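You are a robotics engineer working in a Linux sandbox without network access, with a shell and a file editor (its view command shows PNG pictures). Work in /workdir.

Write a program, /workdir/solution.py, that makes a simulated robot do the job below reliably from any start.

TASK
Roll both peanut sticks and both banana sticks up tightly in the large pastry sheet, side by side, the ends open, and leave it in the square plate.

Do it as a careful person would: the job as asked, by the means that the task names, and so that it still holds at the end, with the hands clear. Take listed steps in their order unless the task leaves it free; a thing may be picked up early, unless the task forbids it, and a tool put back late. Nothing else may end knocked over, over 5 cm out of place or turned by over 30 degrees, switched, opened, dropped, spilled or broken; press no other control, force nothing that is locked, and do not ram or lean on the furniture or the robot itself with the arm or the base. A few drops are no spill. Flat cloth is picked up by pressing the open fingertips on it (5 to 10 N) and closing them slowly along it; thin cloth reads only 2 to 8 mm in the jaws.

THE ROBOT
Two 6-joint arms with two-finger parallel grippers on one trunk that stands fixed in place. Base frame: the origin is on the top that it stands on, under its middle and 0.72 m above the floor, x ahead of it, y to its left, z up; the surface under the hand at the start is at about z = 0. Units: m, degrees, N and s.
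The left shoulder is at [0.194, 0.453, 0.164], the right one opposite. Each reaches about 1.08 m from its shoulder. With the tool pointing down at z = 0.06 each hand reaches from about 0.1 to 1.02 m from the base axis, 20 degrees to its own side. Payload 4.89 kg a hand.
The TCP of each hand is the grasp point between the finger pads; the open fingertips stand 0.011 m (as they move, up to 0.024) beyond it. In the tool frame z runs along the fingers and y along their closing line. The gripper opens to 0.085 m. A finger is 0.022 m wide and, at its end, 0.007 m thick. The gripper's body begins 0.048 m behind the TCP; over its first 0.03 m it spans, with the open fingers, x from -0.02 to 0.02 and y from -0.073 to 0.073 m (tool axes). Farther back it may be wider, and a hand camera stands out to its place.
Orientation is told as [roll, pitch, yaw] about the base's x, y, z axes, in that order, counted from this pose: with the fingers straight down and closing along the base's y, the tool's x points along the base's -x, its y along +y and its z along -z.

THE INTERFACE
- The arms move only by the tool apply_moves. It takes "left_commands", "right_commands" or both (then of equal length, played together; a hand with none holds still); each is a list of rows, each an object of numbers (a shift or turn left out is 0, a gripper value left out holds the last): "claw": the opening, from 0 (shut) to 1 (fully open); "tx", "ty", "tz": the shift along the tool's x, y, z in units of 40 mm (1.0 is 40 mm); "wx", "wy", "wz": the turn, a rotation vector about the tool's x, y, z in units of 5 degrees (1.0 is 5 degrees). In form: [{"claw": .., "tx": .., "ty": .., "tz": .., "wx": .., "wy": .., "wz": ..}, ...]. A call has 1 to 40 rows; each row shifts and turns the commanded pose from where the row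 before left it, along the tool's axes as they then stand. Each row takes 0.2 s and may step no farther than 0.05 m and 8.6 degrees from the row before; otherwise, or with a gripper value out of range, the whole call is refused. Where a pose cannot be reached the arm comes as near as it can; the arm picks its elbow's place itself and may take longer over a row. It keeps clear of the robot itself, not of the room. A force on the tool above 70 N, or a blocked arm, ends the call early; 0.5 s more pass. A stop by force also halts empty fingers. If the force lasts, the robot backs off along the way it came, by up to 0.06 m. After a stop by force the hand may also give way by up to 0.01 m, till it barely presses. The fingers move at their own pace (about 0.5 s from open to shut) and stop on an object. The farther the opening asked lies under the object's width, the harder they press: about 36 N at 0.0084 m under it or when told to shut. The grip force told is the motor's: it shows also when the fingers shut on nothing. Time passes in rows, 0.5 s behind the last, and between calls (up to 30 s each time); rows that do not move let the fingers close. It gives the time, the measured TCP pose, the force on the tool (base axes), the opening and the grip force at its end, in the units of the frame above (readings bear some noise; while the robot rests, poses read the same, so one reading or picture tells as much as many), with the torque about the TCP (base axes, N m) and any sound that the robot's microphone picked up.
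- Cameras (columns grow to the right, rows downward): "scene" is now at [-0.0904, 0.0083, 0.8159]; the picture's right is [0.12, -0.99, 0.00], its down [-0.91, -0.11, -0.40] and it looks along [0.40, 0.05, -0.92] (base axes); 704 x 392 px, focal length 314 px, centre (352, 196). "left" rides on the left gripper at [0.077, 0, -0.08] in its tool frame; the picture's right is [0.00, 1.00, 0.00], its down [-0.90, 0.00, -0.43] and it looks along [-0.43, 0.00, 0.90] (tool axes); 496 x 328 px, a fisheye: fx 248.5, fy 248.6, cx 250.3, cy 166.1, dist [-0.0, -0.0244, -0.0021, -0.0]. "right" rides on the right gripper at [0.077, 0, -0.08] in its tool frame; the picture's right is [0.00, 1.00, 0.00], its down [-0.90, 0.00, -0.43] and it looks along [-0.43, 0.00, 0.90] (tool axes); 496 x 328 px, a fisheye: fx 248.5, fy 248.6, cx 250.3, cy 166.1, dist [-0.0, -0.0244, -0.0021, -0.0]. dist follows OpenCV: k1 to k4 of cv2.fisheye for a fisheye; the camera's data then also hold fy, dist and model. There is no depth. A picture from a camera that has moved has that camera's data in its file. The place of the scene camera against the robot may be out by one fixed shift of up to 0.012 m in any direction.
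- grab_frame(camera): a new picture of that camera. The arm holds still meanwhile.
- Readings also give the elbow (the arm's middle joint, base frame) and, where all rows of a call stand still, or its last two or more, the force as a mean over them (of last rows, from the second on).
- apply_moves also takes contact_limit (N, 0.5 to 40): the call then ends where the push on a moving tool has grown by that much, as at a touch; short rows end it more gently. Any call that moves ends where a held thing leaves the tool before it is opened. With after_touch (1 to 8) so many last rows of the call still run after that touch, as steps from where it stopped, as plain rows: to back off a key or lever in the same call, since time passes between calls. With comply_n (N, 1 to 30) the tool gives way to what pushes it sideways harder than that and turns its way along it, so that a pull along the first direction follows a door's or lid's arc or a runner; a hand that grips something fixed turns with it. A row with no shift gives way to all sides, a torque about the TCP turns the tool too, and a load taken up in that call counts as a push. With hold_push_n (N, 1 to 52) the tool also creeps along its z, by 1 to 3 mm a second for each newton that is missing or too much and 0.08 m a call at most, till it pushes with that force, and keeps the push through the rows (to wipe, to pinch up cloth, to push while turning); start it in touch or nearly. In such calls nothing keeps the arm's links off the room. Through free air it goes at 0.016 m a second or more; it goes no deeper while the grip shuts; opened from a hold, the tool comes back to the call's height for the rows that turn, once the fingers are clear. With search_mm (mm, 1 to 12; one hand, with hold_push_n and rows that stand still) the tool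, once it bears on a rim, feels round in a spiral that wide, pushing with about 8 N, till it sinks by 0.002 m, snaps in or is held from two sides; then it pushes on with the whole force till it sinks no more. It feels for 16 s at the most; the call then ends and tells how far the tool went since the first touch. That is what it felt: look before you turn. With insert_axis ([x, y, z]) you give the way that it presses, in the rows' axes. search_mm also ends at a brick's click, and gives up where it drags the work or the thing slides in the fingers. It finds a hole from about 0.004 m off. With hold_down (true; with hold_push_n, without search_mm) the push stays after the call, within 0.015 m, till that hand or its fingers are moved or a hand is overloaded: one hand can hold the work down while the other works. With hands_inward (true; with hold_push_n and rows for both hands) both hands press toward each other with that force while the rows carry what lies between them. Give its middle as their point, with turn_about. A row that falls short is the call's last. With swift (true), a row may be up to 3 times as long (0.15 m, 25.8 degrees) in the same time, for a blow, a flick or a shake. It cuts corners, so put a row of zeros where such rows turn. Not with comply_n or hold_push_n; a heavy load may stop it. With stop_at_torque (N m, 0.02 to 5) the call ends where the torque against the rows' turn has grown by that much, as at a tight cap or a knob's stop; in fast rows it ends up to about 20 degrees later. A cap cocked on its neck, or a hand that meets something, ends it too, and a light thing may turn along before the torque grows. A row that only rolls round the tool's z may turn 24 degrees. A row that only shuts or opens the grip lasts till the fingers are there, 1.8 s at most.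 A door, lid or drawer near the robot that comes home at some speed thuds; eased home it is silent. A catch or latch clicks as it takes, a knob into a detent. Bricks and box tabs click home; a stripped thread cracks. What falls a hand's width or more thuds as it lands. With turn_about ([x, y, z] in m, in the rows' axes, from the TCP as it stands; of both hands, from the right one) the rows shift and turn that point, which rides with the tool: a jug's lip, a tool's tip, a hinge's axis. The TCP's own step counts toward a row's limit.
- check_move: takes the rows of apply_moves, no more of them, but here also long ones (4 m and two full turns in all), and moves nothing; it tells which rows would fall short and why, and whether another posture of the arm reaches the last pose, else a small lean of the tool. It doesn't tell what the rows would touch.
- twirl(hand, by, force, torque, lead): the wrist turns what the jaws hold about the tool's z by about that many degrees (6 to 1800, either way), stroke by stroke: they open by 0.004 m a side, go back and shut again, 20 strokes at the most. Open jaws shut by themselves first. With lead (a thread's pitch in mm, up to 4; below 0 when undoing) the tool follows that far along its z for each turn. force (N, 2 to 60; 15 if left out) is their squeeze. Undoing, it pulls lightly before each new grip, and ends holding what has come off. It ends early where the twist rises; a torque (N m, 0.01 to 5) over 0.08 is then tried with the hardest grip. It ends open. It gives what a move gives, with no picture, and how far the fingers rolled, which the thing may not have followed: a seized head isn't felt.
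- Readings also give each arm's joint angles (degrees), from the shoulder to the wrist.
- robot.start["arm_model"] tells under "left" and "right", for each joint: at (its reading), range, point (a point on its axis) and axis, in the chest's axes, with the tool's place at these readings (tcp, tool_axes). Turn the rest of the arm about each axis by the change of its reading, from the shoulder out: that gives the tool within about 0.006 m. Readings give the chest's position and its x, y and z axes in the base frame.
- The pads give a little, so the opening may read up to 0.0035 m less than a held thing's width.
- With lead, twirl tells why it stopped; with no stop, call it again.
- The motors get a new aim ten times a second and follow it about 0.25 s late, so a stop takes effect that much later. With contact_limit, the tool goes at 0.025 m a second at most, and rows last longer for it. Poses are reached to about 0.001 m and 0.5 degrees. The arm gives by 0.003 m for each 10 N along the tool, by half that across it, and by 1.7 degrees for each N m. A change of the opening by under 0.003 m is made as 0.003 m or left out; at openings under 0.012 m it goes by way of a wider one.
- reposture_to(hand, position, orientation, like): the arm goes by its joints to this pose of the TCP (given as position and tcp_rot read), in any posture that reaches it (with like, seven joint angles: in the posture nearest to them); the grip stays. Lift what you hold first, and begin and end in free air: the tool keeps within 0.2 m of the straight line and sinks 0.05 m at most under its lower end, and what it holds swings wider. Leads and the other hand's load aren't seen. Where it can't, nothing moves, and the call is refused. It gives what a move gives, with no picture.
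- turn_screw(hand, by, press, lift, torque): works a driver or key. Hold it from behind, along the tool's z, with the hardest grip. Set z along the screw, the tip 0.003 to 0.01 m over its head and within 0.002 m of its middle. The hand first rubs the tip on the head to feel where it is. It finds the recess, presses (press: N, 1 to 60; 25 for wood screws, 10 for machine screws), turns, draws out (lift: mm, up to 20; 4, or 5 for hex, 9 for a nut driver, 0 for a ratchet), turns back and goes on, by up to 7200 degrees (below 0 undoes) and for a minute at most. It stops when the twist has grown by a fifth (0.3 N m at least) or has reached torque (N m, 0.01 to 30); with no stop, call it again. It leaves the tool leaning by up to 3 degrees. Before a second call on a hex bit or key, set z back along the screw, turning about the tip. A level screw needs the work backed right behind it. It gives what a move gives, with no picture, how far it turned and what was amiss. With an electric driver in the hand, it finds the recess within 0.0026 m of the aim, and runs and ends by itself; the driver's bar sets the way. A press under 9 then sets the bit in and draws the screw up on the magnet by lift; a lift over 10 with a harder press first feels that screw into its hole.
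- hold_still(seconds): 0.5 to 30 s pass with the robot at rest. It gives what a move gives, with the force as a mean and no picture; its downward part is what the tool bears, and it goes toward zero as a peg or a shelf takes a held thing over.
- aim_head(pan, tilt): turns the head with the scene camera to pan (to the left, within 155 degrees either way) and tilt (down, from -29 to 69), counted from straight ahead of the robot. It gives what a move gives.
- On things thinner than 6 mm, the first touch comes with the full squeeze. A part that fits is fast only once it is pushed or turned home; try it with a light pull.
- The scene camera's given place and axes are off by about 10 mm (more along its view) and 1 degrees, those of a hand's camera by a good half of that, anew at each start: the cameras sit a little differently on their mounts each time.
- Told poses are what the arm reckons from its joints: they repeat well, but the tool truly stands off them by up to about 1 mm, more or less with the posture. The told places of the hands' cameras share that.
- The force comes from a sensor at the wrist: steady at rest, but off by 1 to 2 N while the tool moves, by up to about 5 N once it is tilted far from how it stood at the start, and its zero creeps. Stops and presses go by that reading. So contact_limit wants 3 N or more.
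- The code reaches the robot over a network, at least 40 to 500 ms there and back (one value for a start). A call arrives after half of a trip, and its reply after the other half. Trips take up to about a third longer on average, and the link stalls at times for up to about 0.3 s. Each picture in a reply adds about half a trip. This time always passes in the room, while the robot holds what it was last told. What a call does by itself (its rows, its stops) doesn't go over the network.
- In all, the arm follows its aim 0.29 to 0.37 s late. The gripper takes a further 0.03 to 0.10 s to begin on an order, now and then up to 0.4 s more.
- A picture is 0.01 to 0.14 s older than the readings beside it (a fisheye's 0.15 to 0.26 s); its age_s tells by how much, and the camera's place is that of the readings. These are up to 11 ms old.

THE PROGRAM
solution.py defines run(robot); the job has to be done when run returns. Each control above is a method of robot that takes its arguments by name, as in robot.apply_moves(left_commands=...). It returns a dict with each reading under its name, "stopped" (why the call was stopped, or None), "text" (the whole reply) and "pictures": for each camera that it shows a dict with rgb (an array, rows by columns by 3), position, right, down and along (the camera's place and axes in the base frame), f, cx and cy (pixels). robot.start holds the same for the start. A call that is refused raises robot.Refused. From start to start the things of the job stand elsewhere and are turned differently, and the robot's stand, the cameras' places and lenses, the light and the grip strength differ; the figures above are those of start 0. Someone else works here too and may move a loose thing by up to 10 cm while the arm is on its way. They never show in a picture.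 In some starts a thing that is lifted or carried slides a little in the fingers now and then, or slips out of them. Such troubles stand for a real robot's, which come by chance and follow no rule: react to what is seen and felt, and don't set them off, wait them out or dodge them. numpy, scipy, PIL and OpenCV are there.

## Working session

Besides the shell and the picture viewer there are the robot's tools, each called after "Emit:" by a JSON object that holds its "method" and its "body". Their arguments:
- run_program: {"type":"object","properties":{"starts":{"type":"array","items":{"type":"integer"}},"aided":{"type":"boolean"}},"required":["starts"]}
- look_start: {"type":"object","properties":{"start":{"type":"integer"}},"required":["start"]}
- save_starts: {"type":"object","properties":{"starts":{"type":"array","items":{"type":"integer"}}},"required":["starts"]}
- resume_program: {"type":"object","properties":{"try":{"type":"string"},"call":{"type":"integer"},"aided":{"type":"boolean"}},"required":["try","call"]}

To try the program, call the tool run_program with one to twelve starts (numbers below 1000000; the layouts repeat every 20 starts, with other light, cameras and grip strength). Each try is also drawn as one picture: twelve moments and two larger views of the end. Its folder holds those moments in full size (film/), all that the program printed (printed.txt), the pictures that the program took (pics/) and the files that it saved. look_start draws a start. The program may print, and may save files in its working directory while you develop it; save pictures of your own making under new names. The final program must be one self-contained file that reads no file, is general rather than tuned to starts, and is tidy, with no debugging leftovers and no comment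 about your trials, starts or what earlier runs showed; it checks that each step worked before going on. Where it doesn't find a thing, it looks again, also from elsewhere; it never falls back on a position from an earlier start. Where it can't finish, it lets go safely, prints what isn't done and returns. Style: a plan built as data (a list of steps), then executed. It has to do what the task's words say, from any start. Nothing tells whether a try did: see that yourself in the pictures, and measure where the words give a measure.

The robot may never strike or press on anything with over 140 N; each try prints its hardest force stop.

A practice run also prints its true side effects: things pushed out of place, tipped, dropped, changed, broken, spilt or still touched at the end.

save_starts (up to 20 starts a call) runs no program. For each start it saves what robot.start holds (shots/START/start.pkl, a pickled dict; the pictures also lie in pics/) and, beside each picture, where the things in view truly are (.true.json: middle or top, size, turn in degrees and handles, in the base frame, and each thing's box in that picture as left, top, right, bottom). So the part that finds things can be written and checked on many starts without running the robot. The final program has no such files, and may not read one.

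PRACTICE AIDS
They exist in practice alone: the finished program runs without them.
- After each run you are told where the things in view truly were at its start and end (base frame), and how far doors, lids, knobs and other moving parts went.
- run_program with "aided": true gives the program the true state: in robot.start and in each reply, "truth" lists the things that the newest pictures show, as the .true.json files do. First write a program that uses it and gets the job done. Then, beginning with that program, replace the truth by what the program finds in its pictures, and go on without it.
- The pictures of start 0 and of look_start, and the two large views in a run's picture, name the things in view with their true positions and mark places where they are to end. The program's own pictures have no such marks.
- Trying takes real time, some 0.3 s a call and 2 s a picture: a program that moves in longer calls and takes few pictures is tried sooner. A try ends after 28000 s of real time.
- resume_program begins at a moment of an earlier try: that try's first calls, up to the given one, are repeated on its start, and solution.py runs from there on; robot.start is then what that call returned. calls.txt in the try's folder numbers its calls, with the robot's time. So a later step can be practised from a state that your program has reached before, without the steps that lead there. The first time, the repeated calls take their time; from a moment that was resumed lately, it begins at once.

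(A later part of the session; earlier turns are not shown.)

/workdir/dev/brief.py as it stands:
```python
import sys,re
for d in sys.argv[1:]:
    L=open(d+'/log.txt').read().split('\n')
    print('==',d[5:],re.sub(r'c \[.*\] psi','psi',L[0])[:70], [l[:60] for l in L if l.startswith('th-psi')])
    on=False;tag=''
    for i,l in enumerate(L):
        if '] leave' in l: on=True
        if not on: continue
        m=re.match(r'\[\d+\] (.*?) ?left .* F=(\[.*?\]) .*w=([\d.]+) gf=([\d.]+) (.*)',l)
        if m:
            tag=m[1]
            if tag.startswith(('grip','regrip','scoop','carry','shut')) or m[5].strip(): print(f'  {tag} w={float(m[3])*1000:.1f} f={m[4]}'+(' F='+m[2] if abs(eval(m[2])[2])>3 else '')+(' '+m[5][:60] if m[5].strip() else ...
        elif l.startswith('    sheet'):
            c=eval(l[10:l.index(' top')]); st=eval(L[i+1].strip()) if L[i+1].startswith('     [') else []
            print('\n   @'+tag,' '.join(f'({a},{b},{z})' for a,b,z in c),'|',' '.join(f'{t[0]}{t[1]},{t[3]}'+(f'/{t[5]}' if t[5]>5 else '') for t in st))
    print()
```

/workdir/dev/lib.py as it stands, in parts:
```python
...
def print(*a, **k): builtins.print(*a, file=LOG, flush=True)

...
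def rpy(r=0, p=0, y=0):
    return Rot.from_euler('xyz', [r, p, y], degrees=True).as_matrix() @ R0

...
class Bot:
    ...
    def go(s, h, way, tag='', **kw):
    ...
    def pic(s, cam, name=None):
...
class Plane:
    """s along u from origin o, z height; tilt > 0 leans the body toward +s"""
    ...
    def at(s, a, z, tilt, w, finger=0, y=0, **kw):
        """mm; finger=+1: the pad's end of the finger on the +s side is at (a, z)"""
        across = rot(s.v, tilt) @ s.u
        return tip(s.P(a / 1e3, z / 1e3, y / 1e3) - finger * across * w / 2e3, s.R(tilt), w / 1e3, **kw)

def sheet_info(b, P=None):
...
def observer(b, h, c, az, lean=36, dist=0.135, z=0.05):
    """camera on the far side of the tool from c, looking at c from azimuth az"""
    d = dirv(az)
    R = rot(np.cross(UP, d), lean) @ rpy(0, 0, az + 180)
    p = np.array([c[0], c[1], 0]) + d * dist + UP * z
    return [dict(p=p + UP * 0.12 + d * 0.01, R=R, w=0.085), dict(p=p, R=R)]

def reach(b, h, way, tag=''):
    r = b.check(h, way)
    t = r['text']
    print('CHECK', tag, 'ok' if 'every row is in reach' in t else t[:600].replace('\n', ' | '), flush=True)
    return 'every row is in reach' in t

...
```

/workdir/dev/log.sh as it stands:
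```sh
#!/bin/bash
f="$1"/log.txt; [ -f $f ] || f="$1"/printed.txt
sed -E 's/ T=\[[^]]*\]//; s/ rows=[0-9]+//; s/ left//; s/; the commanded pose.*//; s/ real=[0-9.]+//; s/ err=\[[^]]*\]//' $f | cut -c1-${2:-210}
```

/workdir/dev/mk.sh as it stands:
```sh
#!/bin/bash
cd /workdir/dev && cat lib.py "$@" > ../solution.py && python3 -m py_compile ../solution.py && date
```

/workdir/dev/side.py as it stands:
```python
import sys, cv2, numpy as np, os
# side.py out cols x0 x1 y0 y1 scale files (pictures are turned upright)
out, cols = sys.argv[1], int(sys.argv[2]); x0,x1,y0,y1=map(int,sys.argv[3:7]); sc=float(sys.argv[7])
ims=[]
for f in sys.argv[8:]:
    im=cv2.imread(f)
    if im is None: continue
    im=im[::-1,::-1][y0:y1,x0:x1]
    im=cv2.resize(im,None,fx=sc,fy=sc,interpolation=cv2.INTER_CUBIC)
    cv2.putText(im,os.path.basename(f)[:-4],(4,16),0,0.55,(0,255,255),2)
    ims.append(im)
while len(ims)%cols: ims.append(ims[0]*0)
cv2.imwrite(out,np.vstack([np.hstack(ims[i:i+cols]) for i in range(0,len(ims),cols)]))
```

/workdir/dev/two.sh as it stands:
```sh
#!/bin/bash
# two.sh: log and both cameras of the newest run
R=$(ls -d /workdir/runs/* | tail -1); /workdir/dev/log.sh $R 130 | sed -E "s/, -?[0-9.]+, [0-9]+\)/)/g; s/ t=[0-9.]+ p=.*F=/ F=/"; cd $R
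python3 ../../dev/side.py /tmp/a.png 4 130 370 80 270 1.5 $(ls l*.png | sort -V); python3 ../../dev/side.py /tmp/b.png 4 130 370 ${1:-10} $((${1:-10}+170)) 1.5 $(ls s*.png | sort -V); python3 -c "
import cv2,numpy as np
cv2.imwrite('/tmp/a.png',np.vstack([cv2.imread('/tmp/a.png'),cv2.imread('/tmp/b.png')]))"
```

```bash
cd /workdir; python3 dev/brief.py runs/032_*; ls runs/032_start0 runs/032_start0/film runs/031_start6; dev/log.sh runs/031_start6 150
```

```text
== 032_start0 layout 0 psi 6.945967620762811 a 70 iron 0 ['th-psi 91.06100645693381 overhang 13.525469661141303']

   @ease (197,-62,5) (198,63,6) (-1,61,8) (0,-61,8) | p78,17 p94,17 b77,33 b94,33
  shut w=1.8 f=36.1;
   @shut (196,-62,7) (196,63,7) (-1,55,8) (-1,-55,8) | p76,17 p92,17 b75,33 b92,33

   @ (196,-62,6) (196,63,7) (101,55,63) (99,-58,63) | p84,18/45 p109,17/90 b96,28/45 b154,17/90
  scoop w=1.8 f=35.9;
   @ (97,62,22) (97,-62,23) (146,-58,46) (127,58,47) | p131,18/45 p104,17 b117,28/45 b71,17/180
  grip w=34.3 f=1.5 stopped in row 11 (left hand): the held thing left the tool;;  regrip 31.9 w=33.6 f=5.9;  regrip 31.4 w=33.6 f=7.2;  carry w=33.6 f=6.5;
   @release (-80,114,34) (41,111,36) (44,-47,4) (28,23,9) | p6,13/89 p-9,13 b-9,30/91 b-141,8/90

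== 032_start10 layout 10 psi -12.277098051108025 a 70 iron 1 ['th-psi 91.50633728418262 overhang 13.413450809105477']

   @ease (198,-63,6) (198,63,7) (0,60,8) (0,-61,8) | p77,17 p94,17 b77,33 b94,33
  shut w=2.2 f=10.0;
   @shut (196,-63,7) (196,62,8) (-2,56,8) (-1,-55,8) | p75,17 p92,17 b75,33 b92,33

   @open (196,-63,7) (196,62,8) (80,57,67) (82,-54,69) | p76,17 p94,17 b77,33 b94,33

   @ (196,-63,7) (196,62,8) (102,59,58) (103,-58,59) | p77,17 p94,17 b77,33 b94,33
  scoop w=1.4 f=22.1;
   @ (140,63,24) (138,-61,22) (115,-61,48) (116,59,47) | p119,17 p102,17 b119,33 b102,33
  grip w=34.9 f=3.8;  regrip 32.3 w=34.9 f=4.4;  regrip 31.5 w=34.9 f=8.4;  carry w=34.9 f=8.3;
   @release (31,62,20) (25,-63,21) (5,-61,44) (6,59,42) | p9,13 p-8,13 b8,29 b-8,29

== 032_start12 layout 12 psi -0.8680514497455434 a 74 iron 0 ['th-psi 91.44677701535332 overhang 13.551876025140682']

   @ease (198,-63,6) (198,63,7) (0,61,8) (0,-61,8) | p82,17 p99,17 b82,33 b98,33
  shut w=2.1 f=12.4;
   @shut (196,-62,7) (195,63,8) (-1,56,8) (-1,-54,8) | p80,17 p96,17 b80,33 b95,33

   @ (196,-62,7) (195,63,8) (103,56,66) (113,-56,63) | p87,18/40 p105,18/48 b96,32/48 b158,17/90
  scoop w=1.0 f=23.7;
   @ (86,63,23) (86,-61,23) (197,-58,8) (198,57,8) | p131,17/90 p93,17/90 b165,17/179 b69,17/90
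  grip w=35.7 f=5.8 F=[-1.7, -6.9, 19.3];  regrip 32.9 w=33.3 f=0.0;  regrip 31.4 w=32.5 f=2.0;  regrip 29.9 w=32.5 f=4.0;  carry w=32.5 f=4.1;
   @release (-117,304,16) (-17,238,18) (38,330,8) (-59,391,8) | p8,12/90 p-8,12/90 b-29,17/179 b-81,17/90

== 032_start13 layout 13 psi 0.0 a 78 iron 1 ['th-psi 85.20016388609531 overhang 10.92719340556931']

   @ease (197,-63,8) (198,63,6) (-1,60,8) (0,-60,8) | p86,17 p103,17 b86,33 b103,33
  shut w=1.7 f=35.7;
   @shut (196,-62,8) (195,64,7) (-1,55,8) (-1,-55,8) | p84,17 p101,17 b84,33 b101,33

   @open (196,-62,8) (195,64,7) (136,56,40) (135,-58,40) | p92,18/44 p111,18/54 b102,32/54 b165,17/90

   @ (196,-62,8) (195,64,7) (136,56,40) (135,-58,40) | p92,18/44 p111,18/54 b102,32/54 b165,17/90
  scoop w=1.3 f=36.1;
   @ (74,62,18) (78,-61,17) (198,-57,8) (196,58,8) | p127,17/90 p87,17/90 b159,17/180 b56,17/180
  grip w=34.4 f=2.9;  regrip 32.1 w=34.0 f=4.6;  regrip 31.3 w=33.6 f=7.0;  carry w=33.6 f=7.2;
   @release (-116,310,18) (-17,237,17) (54,334,8) (-38,404,8) | p8,12/90 p-9,13/135 b-17,17/180 b-80,17/180

== 032_start14 layout 14 psi -0.2893701634405993 a 70 iron 0 ['th-psi 88.83915387250717 overhang 12.560184175401625']

   @ease (198,-63,7) (197,63,6) (0,61,8) (0,-61,8) | p77,17 p94,17 b77,33 b94,33
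  shut w=2.1 f=25.8;
   @shut (196,-63,7) (195,62,7) (0,56,8) (-1,-56,8) | p75,17 p92,17 b75,33 b92,33

   @ (196,-63,7) (195,62,7) (72,56,27) (68,-55,32) | p76,17 p93,17 b76,33 b93,33
  scoop w=1.7 f=26.1;
   @ (142,62,14) (143,-61,14) (124,-56,27) (124,57,27) | p120,17 p104,17 b120,33 b104,33
  grip w=34.9 f=2.7;  regrip 32.0 w=34.4 f=9.4;  carry w=34.4 f=9.3;
   @release (18,61,9) (24,-61,10) (8,-59,6) (-1,46,7) | p8,13 p-8,13 b8,30 b-9,29

== 032_start15 layout 15 psi -16.69924423399362 a 74 iron 1 ['th-psi 90.27705673567834 overhang 13.519713085038195']

   @ease (198,-62,6) (198,62,6) (0,61,8) (1,-60,8) | p79,17 p96,17 b80,33 b95,33
  shut w=1.7 f=45.0;
   @shut (196,-62,7) (196,63,7) (0,56,8) (-1,-55,8) | p77,17 p94,17 b77,33 b93,33

   @open (196,-62,7) (196,63,7) (97,57,66) (98,-56,66) | p84,18/44 p103,18/50 b94,32/49 b135,18/135

   @ (196,-62,7) (196,63,7) (125,57,49) (118,-57,59) | p84,18/44 p103,18/50 b94,32/49 b135,18/135
  scoop w=1.2 f=45.3;
   @ (148,63,22) (149,-62,23) (198,-59,8) (197,58,8) | p135,17/90 p117,17/90 b166,17/179 b92,17/90
  grip w=35.5 f=11.5 F=[-0.6, 3.6, 31.6];  carry w=32.9 f=0.1 stopped in row 5 (left hand): the held thing left the tool; ;
   @release (-106,352,26) (-33,262,24) (11,300,8) (-65,389,8) | p-77,17/90 p-91,17/90 b-51,17/179 b-104,17/90

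== 032_start16 layout 16 psi -5.796968619070013 a 78 iron 0 ['th-psi 90.72056701420112 overhang 12.739013798773462']

   @ease (198,-62,6) (198,62,7) (0,61,8) (0,-60,8) | p85,17 p102,17 b85,33 b102,33
  shut w=1.6 f=41.9 stopped in row 7 (left hand): the held thing left the tool; ;
   @shut (196,-62,7) (196,62,7) (-1,58,8) (-2,-56,8) | p84,17 p100,17 b84,33 b100,33

   @ (196,-62,7) (196,62,7) (124,59,57) (134,-55,45) | p91,18/43 p109,18/48 b100,32/48 b163,17/90
  scoop w=1.6 f=41.9;
   @ (55,62,18) (58,-57,28) (97,-59,47) (100,58,47) | p117,17 p98,18/40 b108,33/68 b75,17/90
  grip w=51.9 f=0.1 stopped in row 7 (left hand): the force on the tool passed i;
== 032_start4 layout 4 psi -0.8680514497455434 a 74 iron 1 ['th-psi 87.68018770969937 overhang 13.15588339838337']

   @ease (198,-63,7) (197,63,5) (0,61,8) (0,-61,8) | p83,17 p99,17 b82,33 b99,33
  shut w=1.6 f=37.7;
   @shut (196,-63,8) (195,62,6) (-1,56,8) (0,-56,8) | p81,17 p97,17 b81,33 b97,33

   @open (196,-63,8) (195,62,6) (95,57,63) (95,-57,64) | p82,17 p99,17 b82,33 b99,33

   @ (196,-63,8) (195,62,6) (101,58,62) (108,-60,58) | p82,17 p99,17 b82,33 b99,33
  scoop w=1.2 f=37.7 F=[0.5, -0.8, 3.5];
   @ (136,61,26) (135,-63,27) (113,-59,46) (114,59,45) | p114,17 p97,17 b114,33 b97,33
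  grip w=34.8 f=4.6;  regrip 32.6 w=34.8 f=11.3;  carry w=32.4 f=0.2 stopped in row 5 (left hand): the held thing left the tool; ;
   @release (-105,350,51) (-14,267,56) (-27,251,59) (-115,332,56) | p-62,18/136 p-78,17/90 b-69,29 b-72,46/90

== 032_start7 layout 7 psi -5.796968619070013 a 78 iron 0 ['th-psi 87.5028129422608 overhang 15.222648574627486']

   @ease (198,-63,6) (197,63,3) (0,60,8) (0,-60,8) | p87,17 p103,17 b87,33 b103,33
  shut w=2.0 f=22.7;
   @shut (197,-63,7) (196,62,4) (0,55,8) (0,-55,8) | p86,17 p102,17 b86,33 b102,33

   @ (197,-62,7) (196,62,4) (91,56,66) (94,-57,66) | p86,17 p102,17 b86,33 b103,33
  scoop w=1.7 f=22.5;
   @ (136,61,33) (138,-59,46) (119,-58,41) (118,57,41) | p112,17 p94,17 b111,33 b94,33
  grip w=34.8 f=4.1;  regrip 32.4 w=34.8 f=6.8;  carry w=34.8 f=6.4;
   @release (28,63,31) (29,-55,35) (13,-57,39) (19,59,36) | p9,13 p-7,13 b9,29 b-7,29

runs/031_start6:
calls.txt
film
film.png
l0.pkl
l0.png
l1.pkl
l1.png
l2.pkl
l2.png
l3.pkl
l3.png
l4.pkl
l4.png
l5.pkl
l5.png
l6.pkl
l6.png
l7.pkl
l7.png
log.txt
pics
printed.txt
s0.pkl
s0.png
s1.pkl
s1.png
s2.pkl
s2.png
s3.pkl
s3.png
s4.pkl
s4.png
s5.pkl
s5.png
s6.pkl
s6.png
s7.pkl
s7.png
solution.py

runs/032_start0:
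calls.txt
film
film.png
log.txt
n0a.pkl
n0a.png
n0c.pkl
n0c.png
pics
printed.txt
s50.pkl
s50.png
solution.py
v_cal0.pkl
v_cal0.png
v_cal1.pkl
v_cal1.png
v_cal2.pkl
v_cal2.png
v_carry0.pkl
v_carry0.png
v_carry1.pkl
v_carry1.png
v_end.pkl
v_end.png
v_foldA.pkl
v_foldA.png
v_foldB.pkl
v_foldB.png
v_plate.pkl
v_plate.png
v_stack0.pkl
v_stack0.png
v_stack1.pkl
v_stack1.png
v_tray0.pkl
v_tray0.png
v_tray1.pkl
v_tray1.png
v_twist.pkl
v_twist.png

runs/032_start0/film:
00_0s.png
01_12s.png
02_18s.png
03_30s.png
04_36s.png
05_50s.png
06_57s.png
07_69s.png
08_75s.png
09_89s.png
10_97s.png
11_103s.png
[2] over t=57.7 p=[0.2531 0.0708 0.0836] rot=[-4.4, 0.1, -7.6] F=[1.4, 0.1, -0.6] w=0.0396 gf=0.1 
CHECK  ok
[4] observer right t=58.8 p=[ 0.1261 -0.0201  0.0496] rot=[-0.5, -36.1, 25.4] F=[-0.7, -1.7, -1.8] w=0.0852 gf=0.1 
[5] down t=60.3 p=[0.2528 0.0709 0.0323] rot=[-4.2, 0.1, -7.6] F=[0.0, 0.7, 1.1] w=0.0396 gf=0.2 
[6] press t=61.6 p=[0.2528 0.0709 0.0323] rot=[-4.1, 0.0, -7.6] F=[-0.2, 0.7, 2.5] w=0.0396 gf=0.1 
pad at -3.573312148672411 8.368139811286387
[7] push t=63.1 p=[0.2511 0.0568 0.0323] rot=[-4.1, 0.1, -7.6] F=[-0.2, 0.6, 1.3] w=0.0396 gf=0.1 
    sheet [[197, -63, 5], [198, 63, 6], [0, 60, 8], [0, -60, 8]] top 0.018 open 1.0
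     [('p', 101, 0, 17, -8.0, 0), ('p', 118, -2, 17, -8.0, 0), ('b', 101, 0, 33, -8.0, 0), ('b', 118, -2, 33, -8.0, 0)]
[10] half t=64.6 p=[0.2526 0.0642 0.0337] rot=[-1.2, -0.1, -7.5] F=[0.8, 0.0, -0.4] w=0.012 gf=0.2 
    sheet [[197, -63, 5], [198, 63, 6], [1, 59, 8], [0, -58, 8]] top 0.017 open 0.99
     [('p', 101, 0, 17, -8.0, 0), ('p', 118, -2, 17, -8.0, 0), ('b', 101, 0, 33, -8.0, 0), ('b', 118, -2, 33, -8.0, 0)]
[13] shut t=66.5 p=[0.2518 0.0656 0.0348] rot=[0.0, -0.1, -7.5] F=[0.4, -0.4, -0.4] w=0.002 gf=13.9 
    sheet [[195, -62, 7], [194, 63, 7], [-3, 56, 8], [-2, -55, 8]] top 0.019 open 0.96
     [('p', 98, 0, 17, -7.0, 0), ('p', 115, -2, 17, -7.0, 0), ('b', 98, 0, 33, -7.0, 0), ('b', 115, -2, 33, -7.0, 0)]
[16] arc t=68.0 p=[0.2509 0.0557 0.0711] rot=[0.1, -0.1, -7.5] F=[0.4, 0.0, -0.6] w=0.002 gf=14.8 
    sheet [[194, -63, 7], [194, 62, 7], [8, 56, 39], [3, -46, 34]] top 0.055 open 0.91
     [('p', 98, 0, 17, -8.0, 2), ('p', 115, -2, 17, -8.0, 2), ('b', 98, 0, 34, -8.0, 2), ('b', 115, -2, 33, -8.0, 2)]
[19] arc t=70.0 p=[ 0.2426 -0.0046  0.1059] rot=[0.2, -0.1, -7.5] F=[0.3, 0.6, -0.7] w=0.002 gf=14.2 
    sheet [[194, -63, 7], [194, 63, 7], [64, 52, 74], [50, -34, 80]] top 0.09 open 0.64
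     [('p', 100, 0, 17, -7.0, 4), ('p', 117, -2, 17, -7.0, 3), ('b', 101, -1, 33, -7.0, 4), ('b', 118, -2, 33, -7.0, 3)]
[22] arc t=72.1 p=[ 0.236  -0.0594  0.0704] rot=[33.1, 0.1, -7.5] F=[-0.3, 0.1, 0.7] w=0.002 gf=13.7 
    sheet [[194, -63, 7], [194, 63, 7], [112, 56, 57], [112, -53, 64]] top 0.064 open 0.54
     [('p', 100, 0, 17, -7.0, 2), ('p', 117, -2, 17, -7.0, 1), ('b', 101, -1, 33, -7.0, 2), ('b', 118, -2, 33, -7.0, 1)]
[25] open t=74.7 p=[ 0.2358 -0.0583  0.0844] rot=[0.1, 0.2, -7.5] F=[0.8, -0.2, -0.6] w=0.0404 gf=0.0 
    sheet [[194, -63, 7], [194, 62, 7], [151, 57, 35], [153, -55, 32]] top 0.044 open 0.56
     [('p', 100, 0, 17, -7.0, 0), ('p', 117, -2, 17, -7.0, 0), ('b', 100, 0, 33, -7.0, 0), ('b', 117, -2, 33, -7.0, 0)]
[28] up t=76.6 p=[ 0.2405 -0.0228  0.1209] rot=[0.2, 0.2, -7.5] F=[0.4, 0.1, 0.0] w=0.0852 gf=0.0 
    sheet [[194, -63, 7], [194, 62, 7], [151, 57, 35], [153, -55, 32]] top 0.044 open 0.56
     [('p', 100, 0, 17, -7.0, 0), ('p', 117, -2, 17, -7.0, 0), ('b', 100, 0, 33, -7.0, 0), ('b', 117, -2, 33, -7.0, 0)]
```

View /workdir/start0/pics/000_scene.png

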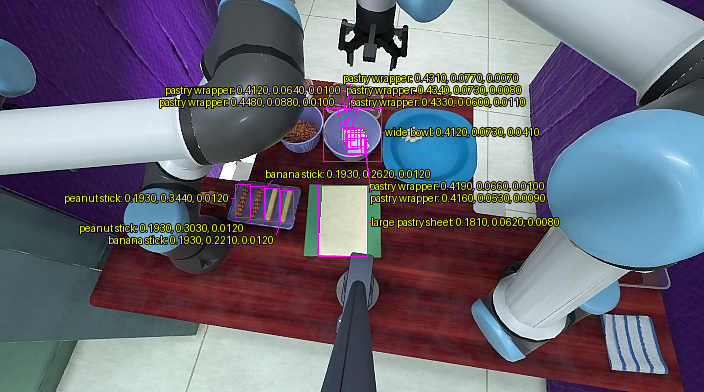

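```bash
cd /workdir; cut -c1-110 runs/032_start12/calls.txt | sed -n 30,60p; dev/log.sh runs/032_start12 170 | sed -n 1,8p;  dev/log.sh runs/032_start12 170 | grep -A22 leave
```

```text
30 51.9 s apply_moves
31 53.2 s apply_moves
32 53.4 s grab_frame
33 56.8 s apply_moves
34 59.4 s apply_moves
35 61.4 s apply_moves
36 62.8 s apply_moves
37 64.3 s apply_moves
38 65.3 s apply_moves
39 65.5 s grab_frame
40 73.2 s apply_moves
41 73.4 s grab_frame
42 73.6 s check_move
43 77.0 s apply_moves
44 79.5 s apply_moves
45 81.3 s apply_moves
46 81.5 s grab_frame
47 83.8 s apply_moves
48 87.4 s apply_moves
49 87.6 s check_move
50 91.0 s apply_moves
51 93.4 s apply_moves
52 94.6 s apply_moves
53 94.8 s grab_frame
54 97.9 s apply_moves
55 101.2 s apply_moves
56 103.1 s apply_moves
57 105.1 s apply_moves
58 109.0 s apply_moves
59 109.1 s grab_frame
60 111.0 s apply_moves
layout 12 c [0.269 0.002 0.008] psi -0.8680514497455434 a 74 iron 0
[1]  t=5.0 p=[0.3796 0.25   0.26  ] rot=[0.2, 0.0, 0.0] F=[-0.6, -0.2, -0.1] w=0.0851 gf=0.1 stop=None
[1]  right t=5.0 p=[ 0.2799 -0.1894  0.3406] rot=[0.0, 0.1, -19.9] F=[0.4, 0.7, 0.7] w=0.0851 gf=0.1 stop=None
CHECK park ok
[3] park right t=9.0 p=[-0.1735 -0.2566  0.3405] rot=[0.1, 0.1, -20.0] F=[0.4, -0.8, 0.2] w=0.0851 gf=0.1 
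[117.0, -33.6, 0.0, 114.1, 80.6, 90.0, 136.9] [0.161, -0.6331, 0.518]
[4]  t=11.4 p=[0.2684 0.0017 0.2002] rot=[0.0, -0.1, -1.0] F=[0.2, 0.5, -1.0] w=0.0851 gf=0.0 
[6]  t=14.1 p=[0.2687 0.0018 0.2002] rot=[0.1, -0.1, 179.0] F=[-0.5, -0.7, -1.3] w=0.0851 gf=0.1 
[33] leave t=59.4 p=[ 0.2697 -0.0054  0.083 ] rot=[0.1, 0.3, 0.7] F=[0.6, -0.3, -1.6] w=0.0395 gf=0.0 
[34] down t=61.4 p=[0.2698 0.0706 0.032 ] rot=[-3.8, 0.2, 0.7] F=[-0.2, -1.0, -0.4] w=0.0395 gf=0.1 
[35] press t=62.8 p=[0.2699 0.0703 0.0317] rot=[-3.7, 0.1, 0.7] F=[-1.4, -1.2, 4.8] w=0.0399 gf=0.7 
pad at -4.2898063449347115 7.757445459748422
[36] push t=64.3 p=[0.2695 0.0559 0.0315] rot=[-3.4, 0.1, 0.7] F=[-2.0, 3.7, 4.3] w=0.0403 gf=2.4 
[37] ease t=65.3 p=[0.2705 0.0543 0.0331] rot=[-4.6, -0.1, 0.4] F=[0.2, 0.1, -0.8] w=0.0395 gf=0.1 
    sheet [[198, -63, 6], [198, 63, 7], [0, 61, 8], [0, -61, 8]] top 0.018 open 1.0
     [('p', 82, 1, 17, 1.0, 0), ('p', 99, 2, 17, 1.0, 0), ('b', 82, 0, 33, 1.0, 0), ('b', 98, -1, 33, 1.0, 0)]
[39] shut t=73.2 p=[0.269  0.063  0.0335] rot=[0.2, -0.2, 0.3] F=[0.1, -1.0, -1.3] w=0.0021 gf=12.4 
    sheet [[196, -62, 7], [195, 63, 8], [-1, 56, 8], [-1, -54, 8]] top 0.019 open 0.97
     [('p', 80, 1, 17, 1.0, 0), ('p', 96, 2, 17, 1.0, 0), ('b', 80, 0, 33, 1.0, 0), ('b', 95, -1, 33, 1.0, 0)]
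NUDGE 0 0.0021
CHECK tilt 33 ok
[42] arc t=77.0 p=[ 0.2708 -0.0223  0.0729] rot=[32.7, 0.3, 0.9] F=[1.3, 0.7, -2.3] w=0.0021 gf=11.4 
[43] open t=79.5 p=[ 0.2719 -0.0208  0.0854] rot=[-0.2, 0.3, 0.9] F=[0.3, -0.2, -1.3] w=0.0399 gf=0.0 
[44]  t=81.3 p=[ 0.2699 -0.0056  0.1394] rot=[0.2, -0.1, 0.3] F=[-0.2, -0.1, -1.5] w=0.0847 gf=0.1 
    sheet [[196, -62, 7], [195, 63, 8], [103, 56, 66], [113, -56, 63]] top 0.066 open 0.66
     [('p', 87, 1, 18, 1.0, 40), ('p', 105, 1, 18, 1.0, 48), ('b', 96, 0, 32, 1.0, 48), ('b', 158, -1, 17, 0.0, 90)]
tail end 195.5102282807092 stack 87.51022828070921
[46] to edge t=83.8 p=[ 0.2707 -0.1141  0.0334] rot=[20.2, 0.0, 0.4] F=[0.6, 0.6, -0.6] w=0.0224 gf=0.0 
[47] scoop t=87.4 p=[ 0.2716 -0.1126  0.0361] rot=[34.9, -0.1, 0.6] F=[1.6, 0.0, -0.9] w=0.001 gf=23.7 
CHECK tilt 33 ok
[49] arc t=91.0 p=[0.27   0.0434 0.0671] rot=[-33.0, 0.0, 0.6] F=[-2.8, -0.4, -1.4] w=0.001 gf=24.1 
```

```bash
cd /workdir; python3 - <<'E'
import pickle,numpy as np
p,t=pickle.load(open('runs/032_start12/v_twist.pkl','rb'))
C=np.array([x for x in t if x['name'].endswith('sheet')][0]['own_corners'])
o=np.argsort(C[:,1]); eA=C[o[:2]].mean(0); eB=C[o[2:]].mean(0); u=eB-eA
print(eB, np.degrees(np.arctan2(u[1],u[0])))
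E
cat > dev/e26.py <<'E'
def run(robot):
    b = Bot(robot)
    k = [0]
    def look():
        b.pic('left', f'l{k[0]}'); sheet_info(b, P); b.pic('right', f's{k[0]}'); k[0] += 1
    P = Plane(EB, TH - 180, cam=90)
    back = [dict(p=[0.06 + 0.285 * np.cos(np.radians(t)), -0.42 + 0.285 * np.sin(np.radians(t)), 0.34], R=rpy(0, 0, -20)) for t in (125, 105, 85, 65)]
    b.go('right', back + [dict(p=[0.2, -0.15, 0.25])], 'unpark')
    way = observer(b, 'right', P.P(0.075, 0), 192, dist=0.135)
    if reach(b, 'right', way[1:]): b.go('right', way[1:], 'observer')
    look()
    a, sp = 74, 22
    r = a - sp
    b.go('left', [P.at(a - r * np.cos(np.radians(t)), 9 + r * np.sin(np.radians(t)), 0, 0, n=1) for t in (15, 27, 39)], 'arc')
    look()
    b.go('left', [P.at(a - r * np.cos(np.radians(t)), 9 + r * np.sin(np.radians(t)), 0, 0, n=1) for t in (51, 63)], 'arc')
    look()
    b.go('left', [P.at(a - r * np.cos(np.radians(t)), 9 + r * np.sin(np.radians(t)), 0, 0, n=1) for t in (75, 88)], 'arc')
    look()
    r -= 30; z0 = 52; last = np.degrees(np.arccos((z0 - 41) / r)); s0 = a + r * np.sin(np.radians(last))
    arc = [P.at(a + r * np.sin(np.radians(t)), 41 + r * np.cos(np.radians(t)), t / last * 33, 0, n=1) for t in np.linspace(0, last, 7)[1:]]
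    b.go('left', arc[:3], 'arc'); look()
    b.go('left', arc[3:], 'arc'); look()
    b.go('left', [P.at(s0, z0, 33, 7, 1, n=1), P.at(s0, z0, 33, 14, 1, n=1)], 'open'); look()
    b.go('left', [P.at(s0 - 8, z0 + 9, 16, 28, -1, n=3), P.at(s0 - 8, 62, 0, 40, -1, n=3)], 'open')
    look()
E
```

```text
[0.2695 0.0845 0.008 ] 90.57872556560777
```

```bash
cd /workdir; sed -i '1i EB, TH = [0.2695, 0.0845, 0.008], 90.5787' dev/e26.py; dev/mk.sh e26.py
```

```text
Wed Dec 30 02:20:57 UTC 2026
```

Emit:
{"method": "resume_program", "body": {"try": "032_start12", "call": 40, "aided": true}}

```text
start 12: the program crashed; ended at 80 s after 3 calls; force stops 0; side effects: big wrapper is still touched; picture: runs/033_start12/film.png
truly, at the start (base frame, m): plate top [0.485, -0.203, 0.004], turned 90.0 degrees; large pastry sheet middle [0.269, 0.002, 0.008], its own corners [[0.171, 0.066, 0.008], [0.169, -0.059, 0.008], [0.367, -0.062, 0.008], [0.369, 0.063, 0.008]], 100% lying open; peanut stick middle [0.243, 0.294, 0.012], turned 0.0 degrees; peanut stick middle [0.243, 0.253, 0.012], turned 0.0 degrees; banana stick middle [0.243, 0.212, 0.012], turned 0.0 degrees; banana stick middle [0.243, 0.171, 0.012], turned 0.0 degrees; wide bowl middle [0.462, 0.023, 0.041], turned 90.0 degrees; pastry wrapper middle [0.483, 0.01, 0.011], its own corners [[0.51, -0.009, 0.022], [0.496, 0.035, 0.009], [0.455, 0.027, 0.008], [0.466, -0.011, 0.01]], 100% lying open; peanut roll middle [0.619, 0.031, 0.009], turned 106.0 degrees; pastry wrapper middle [0.498, 0.038, 0.01], its own corners [[0.517, 0.018, 0.02], [0.508, 0.061, 0.027], [0.481, 0.057, 0.004], [0.481, 0.012, 0.004]], 93% lying open; pastry wrapper middle [0.48, 0.016, 0.009], its own corners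 [[0.514, -0.002, 0.023], [0.493, 0.041, 0.008], [0.448, 0.034, 0.006], [0.462, -0.008, 0.008]], 100% lying open; pastry wrapper middle [0.484, 0.023, 0.008], its own corners [[0.517, 0.007, 0.022], [0.499, 0.046, 0.011], [0.452, 0.038, 0.006], [0.464, -0.001, 0.008]], 100% lying open; pastry wrapper middle [0.475, -0.001, 0.008], its own corners [[0.499, -0.017, 0.019], [0.501, 0.021, 0.006], [0.445, 0.015, 0.005], [0.454, -0.022, 0.01]], 100% lying open; pastry wrapper middle [0.469, 0.016, 0.01], its own corners [[0.505, 0.012, 0.014], [0.477, 0.047, 0.006], [0.435, 0.021, 0.006], [0.457, -0.016, 0.01]], 100% lying open; pastry wrapper middle [0.481, 0.027, 0.007], its own corners [[0.516, 0.016, 0.02], [0.495, 0.056, 0.012], [0.445, 0.035, 0.005], [0.463, 0.0, 0.008]], 100% lying open; pastry wrapper middle [0.466, 0.003, 0.009], its own corners [[0.494, -0.014, 0.015], [0.487, 0.025, 0.008], [0.439, 0.019, 0.005], [0.443, -0.019, 0.01]], 100% lying open
truly, at the end (base frame, m): plate top [0.485, -0.203, 0.004], turned 90.0 degrees; large pastry sheet middle [0.27, -0.013, 0.009], its own corners [[0.209, -0.111, 0.007], [0.334, -0.11, 0.008], [0.325, 0.086, 0.008], [0.215, 0.085, 0.008]], 97% lying open; peanut stick middle [0.271, 0.005, 0.017], turned 1.0 degrees; peanut stick middle [0.272, -0.011, 0.017], turned 1.0 degrees; banana stick middle [0.27, 0.005, 0.033], turned 1.0 degrees; banana stick middle [0.269, -0.011, 0.033], turned 1.0 degrees; rolling board middle [0.269, 0.002, 0.004], turned -91.0 degrees; filling tray middle [0.243, 0.232, 0.006], turned -90.0 degrees; peanut middle [0.43, 0.148, 0.023], turned 103.0 degrees; peanut middle [0.439, 0.147, 0.017], turned -27.0 degrees; peanut middle [0.444, 0.139, 0.021], turned -14.0 degrees; wide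 bowl middle [0.462, 0.023, 0.041], turned 90.0 degrees; pastry wrapper middle [0.462, 0.014, 0.01], its own corners [[0.491, 0.004, 0.012], [0.475, 0.04, 0.008], [0.436, 0.027, 0.006], [0.453, -0.016, 0.01]], 100% lying open; peanut middle [0.449, 0.153, 0.023], turned -28.0 degrees; peanut middle [0.463, 0.134, 0.02], turned 14.0 degrees; pastry wrapper middle [0.466, 0.003, 0.009], its own corners [[0.494, -0.014, 0.015], [0.487, 0.025, 0.008], [0.439, 0.019, 0.005], [0.443, -0.019, 0.01]], 100% lying open
Traceback (most recent call last):
  File "solution.py", line 190, in run
    if reach(b, 'right', way[1:]): b.go('right', way[1:], 'observer')
                                   ~~~~^^^^^^^^^^^^^^^^^^^^^^^^^^^^^^
  File "solution.py", line 75, in go
    if 'short by' in L['text'] or 'its limit' in (L['stopped'] or '') or 'blocked' in (L['stopped'] or ''): raise Halt(tag)
                                                                                                            ^^^^^^^^^^^^^^^
<run_path>.Halt: observer
```

```bash
cd /workdir; dev/log.sh runs/033_start12 400; cut -c1-110 runs/033_start12/calls.txt | tail -5
```

```text
[1] unpark right t=77.0 p=[ 0.2003 -0.151   0.2513] rot=[0.0, -0.2, -19.9] F=[0.2, -0.9, 1.5] w=0.0851 gf=0.1 
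CHECK  ok
SHORT: ["right hand out of reach, approached as far as the arm can: row 7 (row 7: the arm would meet the robot's body; short by 0.003 m and 1.0 degrees)"]
[3] observer right t=79.4 p=[ 0.1385 -0.0192  0.0526] rot=[0.1, -35.6, 11.2] F=[0.5, 0.3, 1.2] w=0.0851 gf=0.0 
39 65.5 s grab_frame
40 73.2 s apply_moves
41 77.0 s apply_moves
42 77.2 s check_move
43 79.4 s apply_moves
```

```bash
cd /workdir; sed -i 's/P.P(0.075, 0), 192, dist=0.135)/P.P(0.075, 0), 200, dist=0.122)/' dev/e26.py; dev/mk.sh e26.py
```

```text
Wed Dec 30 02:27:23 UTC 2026
```

Emit:
{"method": "resume_program", "body": {"try": "032_start12", "call": 40, "aided": true}}

```text
start 12: the program ran to its end; ended at 93 s after 26 calls; force stops 0; side effects: none; picture: runs/034_start12/film.png
truly, at the start (base frame, m): plate top [0.485, -0.203, 0.004], turned 90.0 degrees; large pastry sheet middle [0.269, 0.002, 0.008], its own corners [[0.171, 0.066, 0.008], [0.169, -0.059, 0.008], [0.367, -0.062, 0.008], [0.369, 0.063, 0.008]], 100% lying open; peanut stick middle [0.243, 0.294, 0.012], turned 0.0 degrees; peanut stick middle [0.243, 0.253, 0.012], turned 0.0 degrees; banana stick middle [0.243, 0.212, 0.012], turned 0.0 degrees; banana stick middle [0.243, 0.171, 0.012], turned 0.0 degrees; wide bowl middle [0.462, 0.023, 0.041], turned 90.0 degrees; pastry wrapper middle [0.483, 0.01, 0.011], its own corners [[0.51, -0.009, 0.022], [0.496, 0.035, 0.009], [0.455, 0.027, 0.008], [0.466, -0.011, 0.01]], 100% lying open; peanut roll middle [0.619, 0.031, 0.009], turned 106.0 degrees; pastry wrapper middle [0.498, 0.038, 0.01], its own corners [[0.517, 0.018, 0.02], [0.508, 0.061, 0.027], [0.481, 0.057, 0.004], [0.481, 0.012, 0.004]], 93% lying open; pastry wrapper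 middle [0.48, 0.016, 0.009], its own corners [[0.514, -0.002, 0.023], [0.493, 0.041, 0.008], [0.448, 0.034, 0.006], [0.462, -0.008, 0.008]], 100% lying open; pastry wrapper middle [0.484, 0.023, 0.008], its own corners [[0.517, 0.007, 0.022], [0.499, 0.046, 0.011], [0.452, 0.038, 0.006], [0.464, -0.001, 0.008]], 100% lying open; pastry wrapper middle [0.475, -0.001, 0.008], its own corners [[0.499, -0.017, 0.019], [0.501, 0.021, 0.006], [0.445, 0.015, 0.005], [0.454, -0.022, 0.01]], 100% lying open; pastry wrapper middle [0.469, 0.016, 0.01], its own corners [[0.505, 0.012, 0.014], [0.477, 0.047, 0.006], [0.435, 0.021, 0.006], [0.457, -0.016, 0.01]], 100% lying open; pastry wrapper middle [0.481, 0.027, 0.007], its own corners [[0.516, 0.016, 0.02], [0.495, 0.056, 0.012], [0.445, 0.035, 0.005], [0.463, 0.0, 0.008]], 100% lying open; pastry wrapper middle [0.466, 0.003, 0.009], its own corners [[0.494, -0.014, 0.015], [0.487, 0.025, 0.008], [0.439, 0.019, 0.005], [0.443, -0.019, 0.01]], 100% lying open
truly, at the end (base frame, m): plate top [0.485, -0.203, 0.004], turned 90.0 degrees; large pastry sheet middle [0.27, -0.028, 0.019], its own corners [[0.209, -0.112, 0.007], [0.334, -0.11, 0.008], [0.327, 0.003, 0.067], [0.215, -0.007, 0.068]], 70% lying open; peanut stick middle [0.271, 0.003, 0.017], turned 1.0 degrees; peanut stick middle [0.272, -0.014, 0.017], turned 1.0 degrees; banana stick middle [0.27, 0.003, 0.033], turned 1.0 degrees; banana stick middle [0.269, -0.014, 0.033], turned 1.0 degrees; rolling board middle [0.269, 0.002, 0.004], turned -91.0 degrees; wide bowl middle [0.462, 0.023, 0.041], turned 90.0 degrees; filling tray middle [0.243, 0.232, 0.006], turned -90.0 degrees; ribbed bowl middle [0.47, 0.179, 0.041], turned 90.0 degrees; square plate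 middle [0.485, -0.203, 0.018], turned 90.0 degrees; peanut roll middle [0.519, -0.167, 0.009], turned 123.0 degrees; peanut roll middle [0.526, -0.156, 0.009], turned 123.0 degrees; peanut roll middle [0.536, -0.149, 0.009], turned 123.0 degrees; peanut roll middle [0.619, 0.031, 0.009], turned 106.0 degrees; container lid middle [0.636, 0.037, 0.003], turned 88.0 degrees
```

```bash
cd /workdir; dev/two.sh
```

```text
[1] unpark right F=[0.1, -0.7, 1.4] w=0.0851 gf=0.1 
CHECK  ok
[3] observer right F=[0.4, 0.2, 0.9] w=0.0851 gf=0.0 
    sheet [[195, -62, 7], [195, 63, 8], [-1, 56, 8], [-1, -54, 8]] top 0.019 open 0.97
     [('p', 80, 1, 17), ('p', 96, 2, 17), ('b', 80, 0, 33), ('b', 95, -1, 33)]
[6] arc F=[-0.1, 0.1, -2.1] w=0.0021 gf=12.0 
    sheet [[195, -62, 7], [195, 63, 8], [14, 55, 30], [13, -56, 44]] top 0.051 open 0.9
     [('p', 80, 1, 17), ('p', 96, 2, 17), ('b', 80, 0, 33), ('b', 96, -1, 33)]
[9] arc F=[-0.7, 0.0, -1.4] w=0.0021 gf=12.3 
    sheet [[195, -62, 7], [195, 63, 8], [26, 53, 43], [30, -56, 57]] top 0.065 open 0.82
     [('p', 80, 1, 17), ('p', 97, 2, 17), ('b', 81, 0, 34), ('b', 96, -1, 33)]
[12] arc F=[0.3, 0.2, -1.5] w=0.0021 gf=12.1 
    sheet [[195, -62, 7], [195, 63, 8], [42, 50, 50], [46, -52, 63]] top 0.07 open 0.73
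     [('p', 81, 1, 17), ('p', 98, 2, 17), ('b', 82, 0, 34), ('b', 97, -1, 33)]
[15] arc F=[0.2, -0.5, -0.8] w=0.0021 gf=11.7 
    sheet [[196, -62, 7], [195, 63, 8], [56, 52, 58], [58, -50, 69]] top 0.071 open 0.67
     [('p', 83, 1, 17), ('p', 99, 2, 17), ('b', 84, 0, 33), ('b', 99, -2, 33)]
[18] arc F=[0.6, 0.0, -2.0] w=0.0021 gf=12.1 
    sheet [[196, -62, 7], [195, 63, 8], [65, 52, 60], [70, -50, 71]] top 0.071 open 0.65
     [('p', 83, 1, 17), ('p', 99, 2, 17), ('b', 84, 0, 33), ('b', 99, -2, 33)]
[21] open F=[0.6, -0.8, -2.1] w=0.014 gf=0.0 
    sheet [[196, -62, 7], [195, 63, 8], [82, 57, 67], [91, -55, 68]] top 0.068 open 0.7
     [('p', 82, 1, 17), ('p', 99, 2, 17), ('b', 82, 0, 33), ('b', 98, -1, 33)]
[24] open F=[-0.1, -0.5, -1.1] w=0.0399 gf=0.2 
    sheet [[196, -62, 7], [195, 63, 8], [82, 57, 67], [91, -55, 68]] top 0.068 open 0.7
     [('p', 82, 1, 17), ('p', 99, 2, 17), ('b', 82, 0, 33), ('b', 98, -1, 33)]
```

View /tmp/a.png

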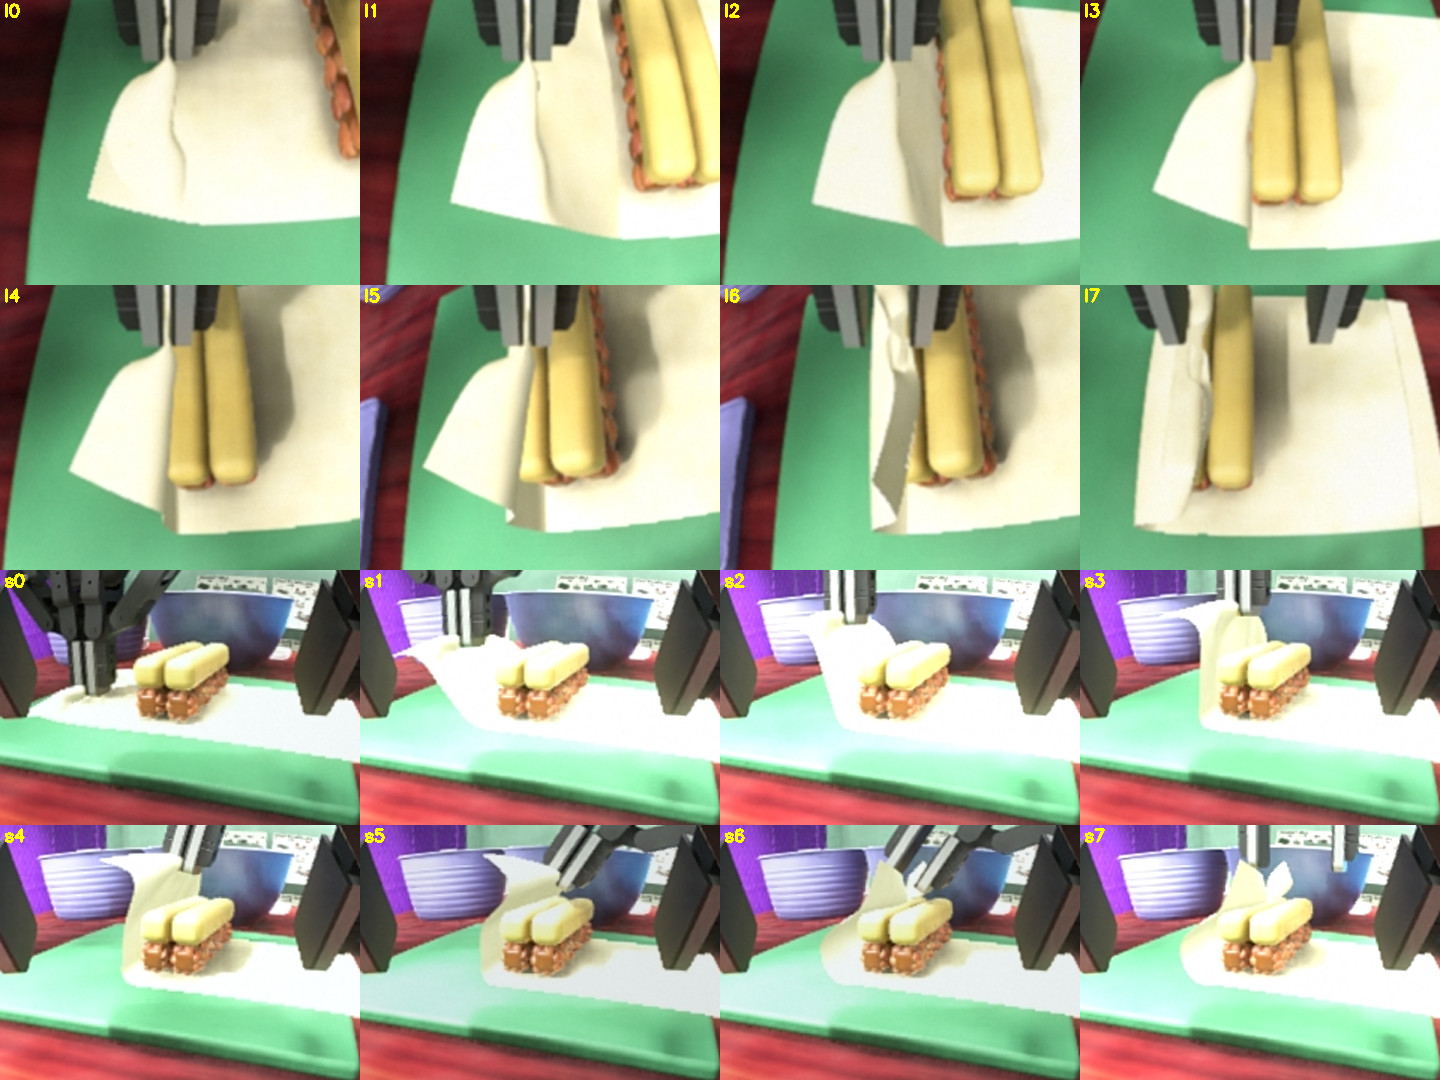

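```bash
cd /workdir/runs; python3 ../dev/side.py /tmp/a.png 4 130 370 60 250 1.5 031_start6/l5.png 031_start6/l6.png 031_start6/l7.png 032_start10/v_end.png; python3 ../dev/side.py /tmp/b.png 4 130 370 10 200 1.5 031_start6/s5.png 031_start6/s6.png 031_start6/s7.png 032_start10/s50.png; python3 ../dev/side.py /tmp/c.png 4 130 370 30 220 1.5 032_start7/s50.png 032_start14/s50.png 032_start10/v_foldA.png 032_start10/v_foldB.png;  python3 -c "
import cv2,numpy as np
cv2.imwrite('/tmp/a.png',np.vstack([cv2.imread('/tmp/%s.png'%k) for k in 'abc']))"
```

```text
(no output)
```

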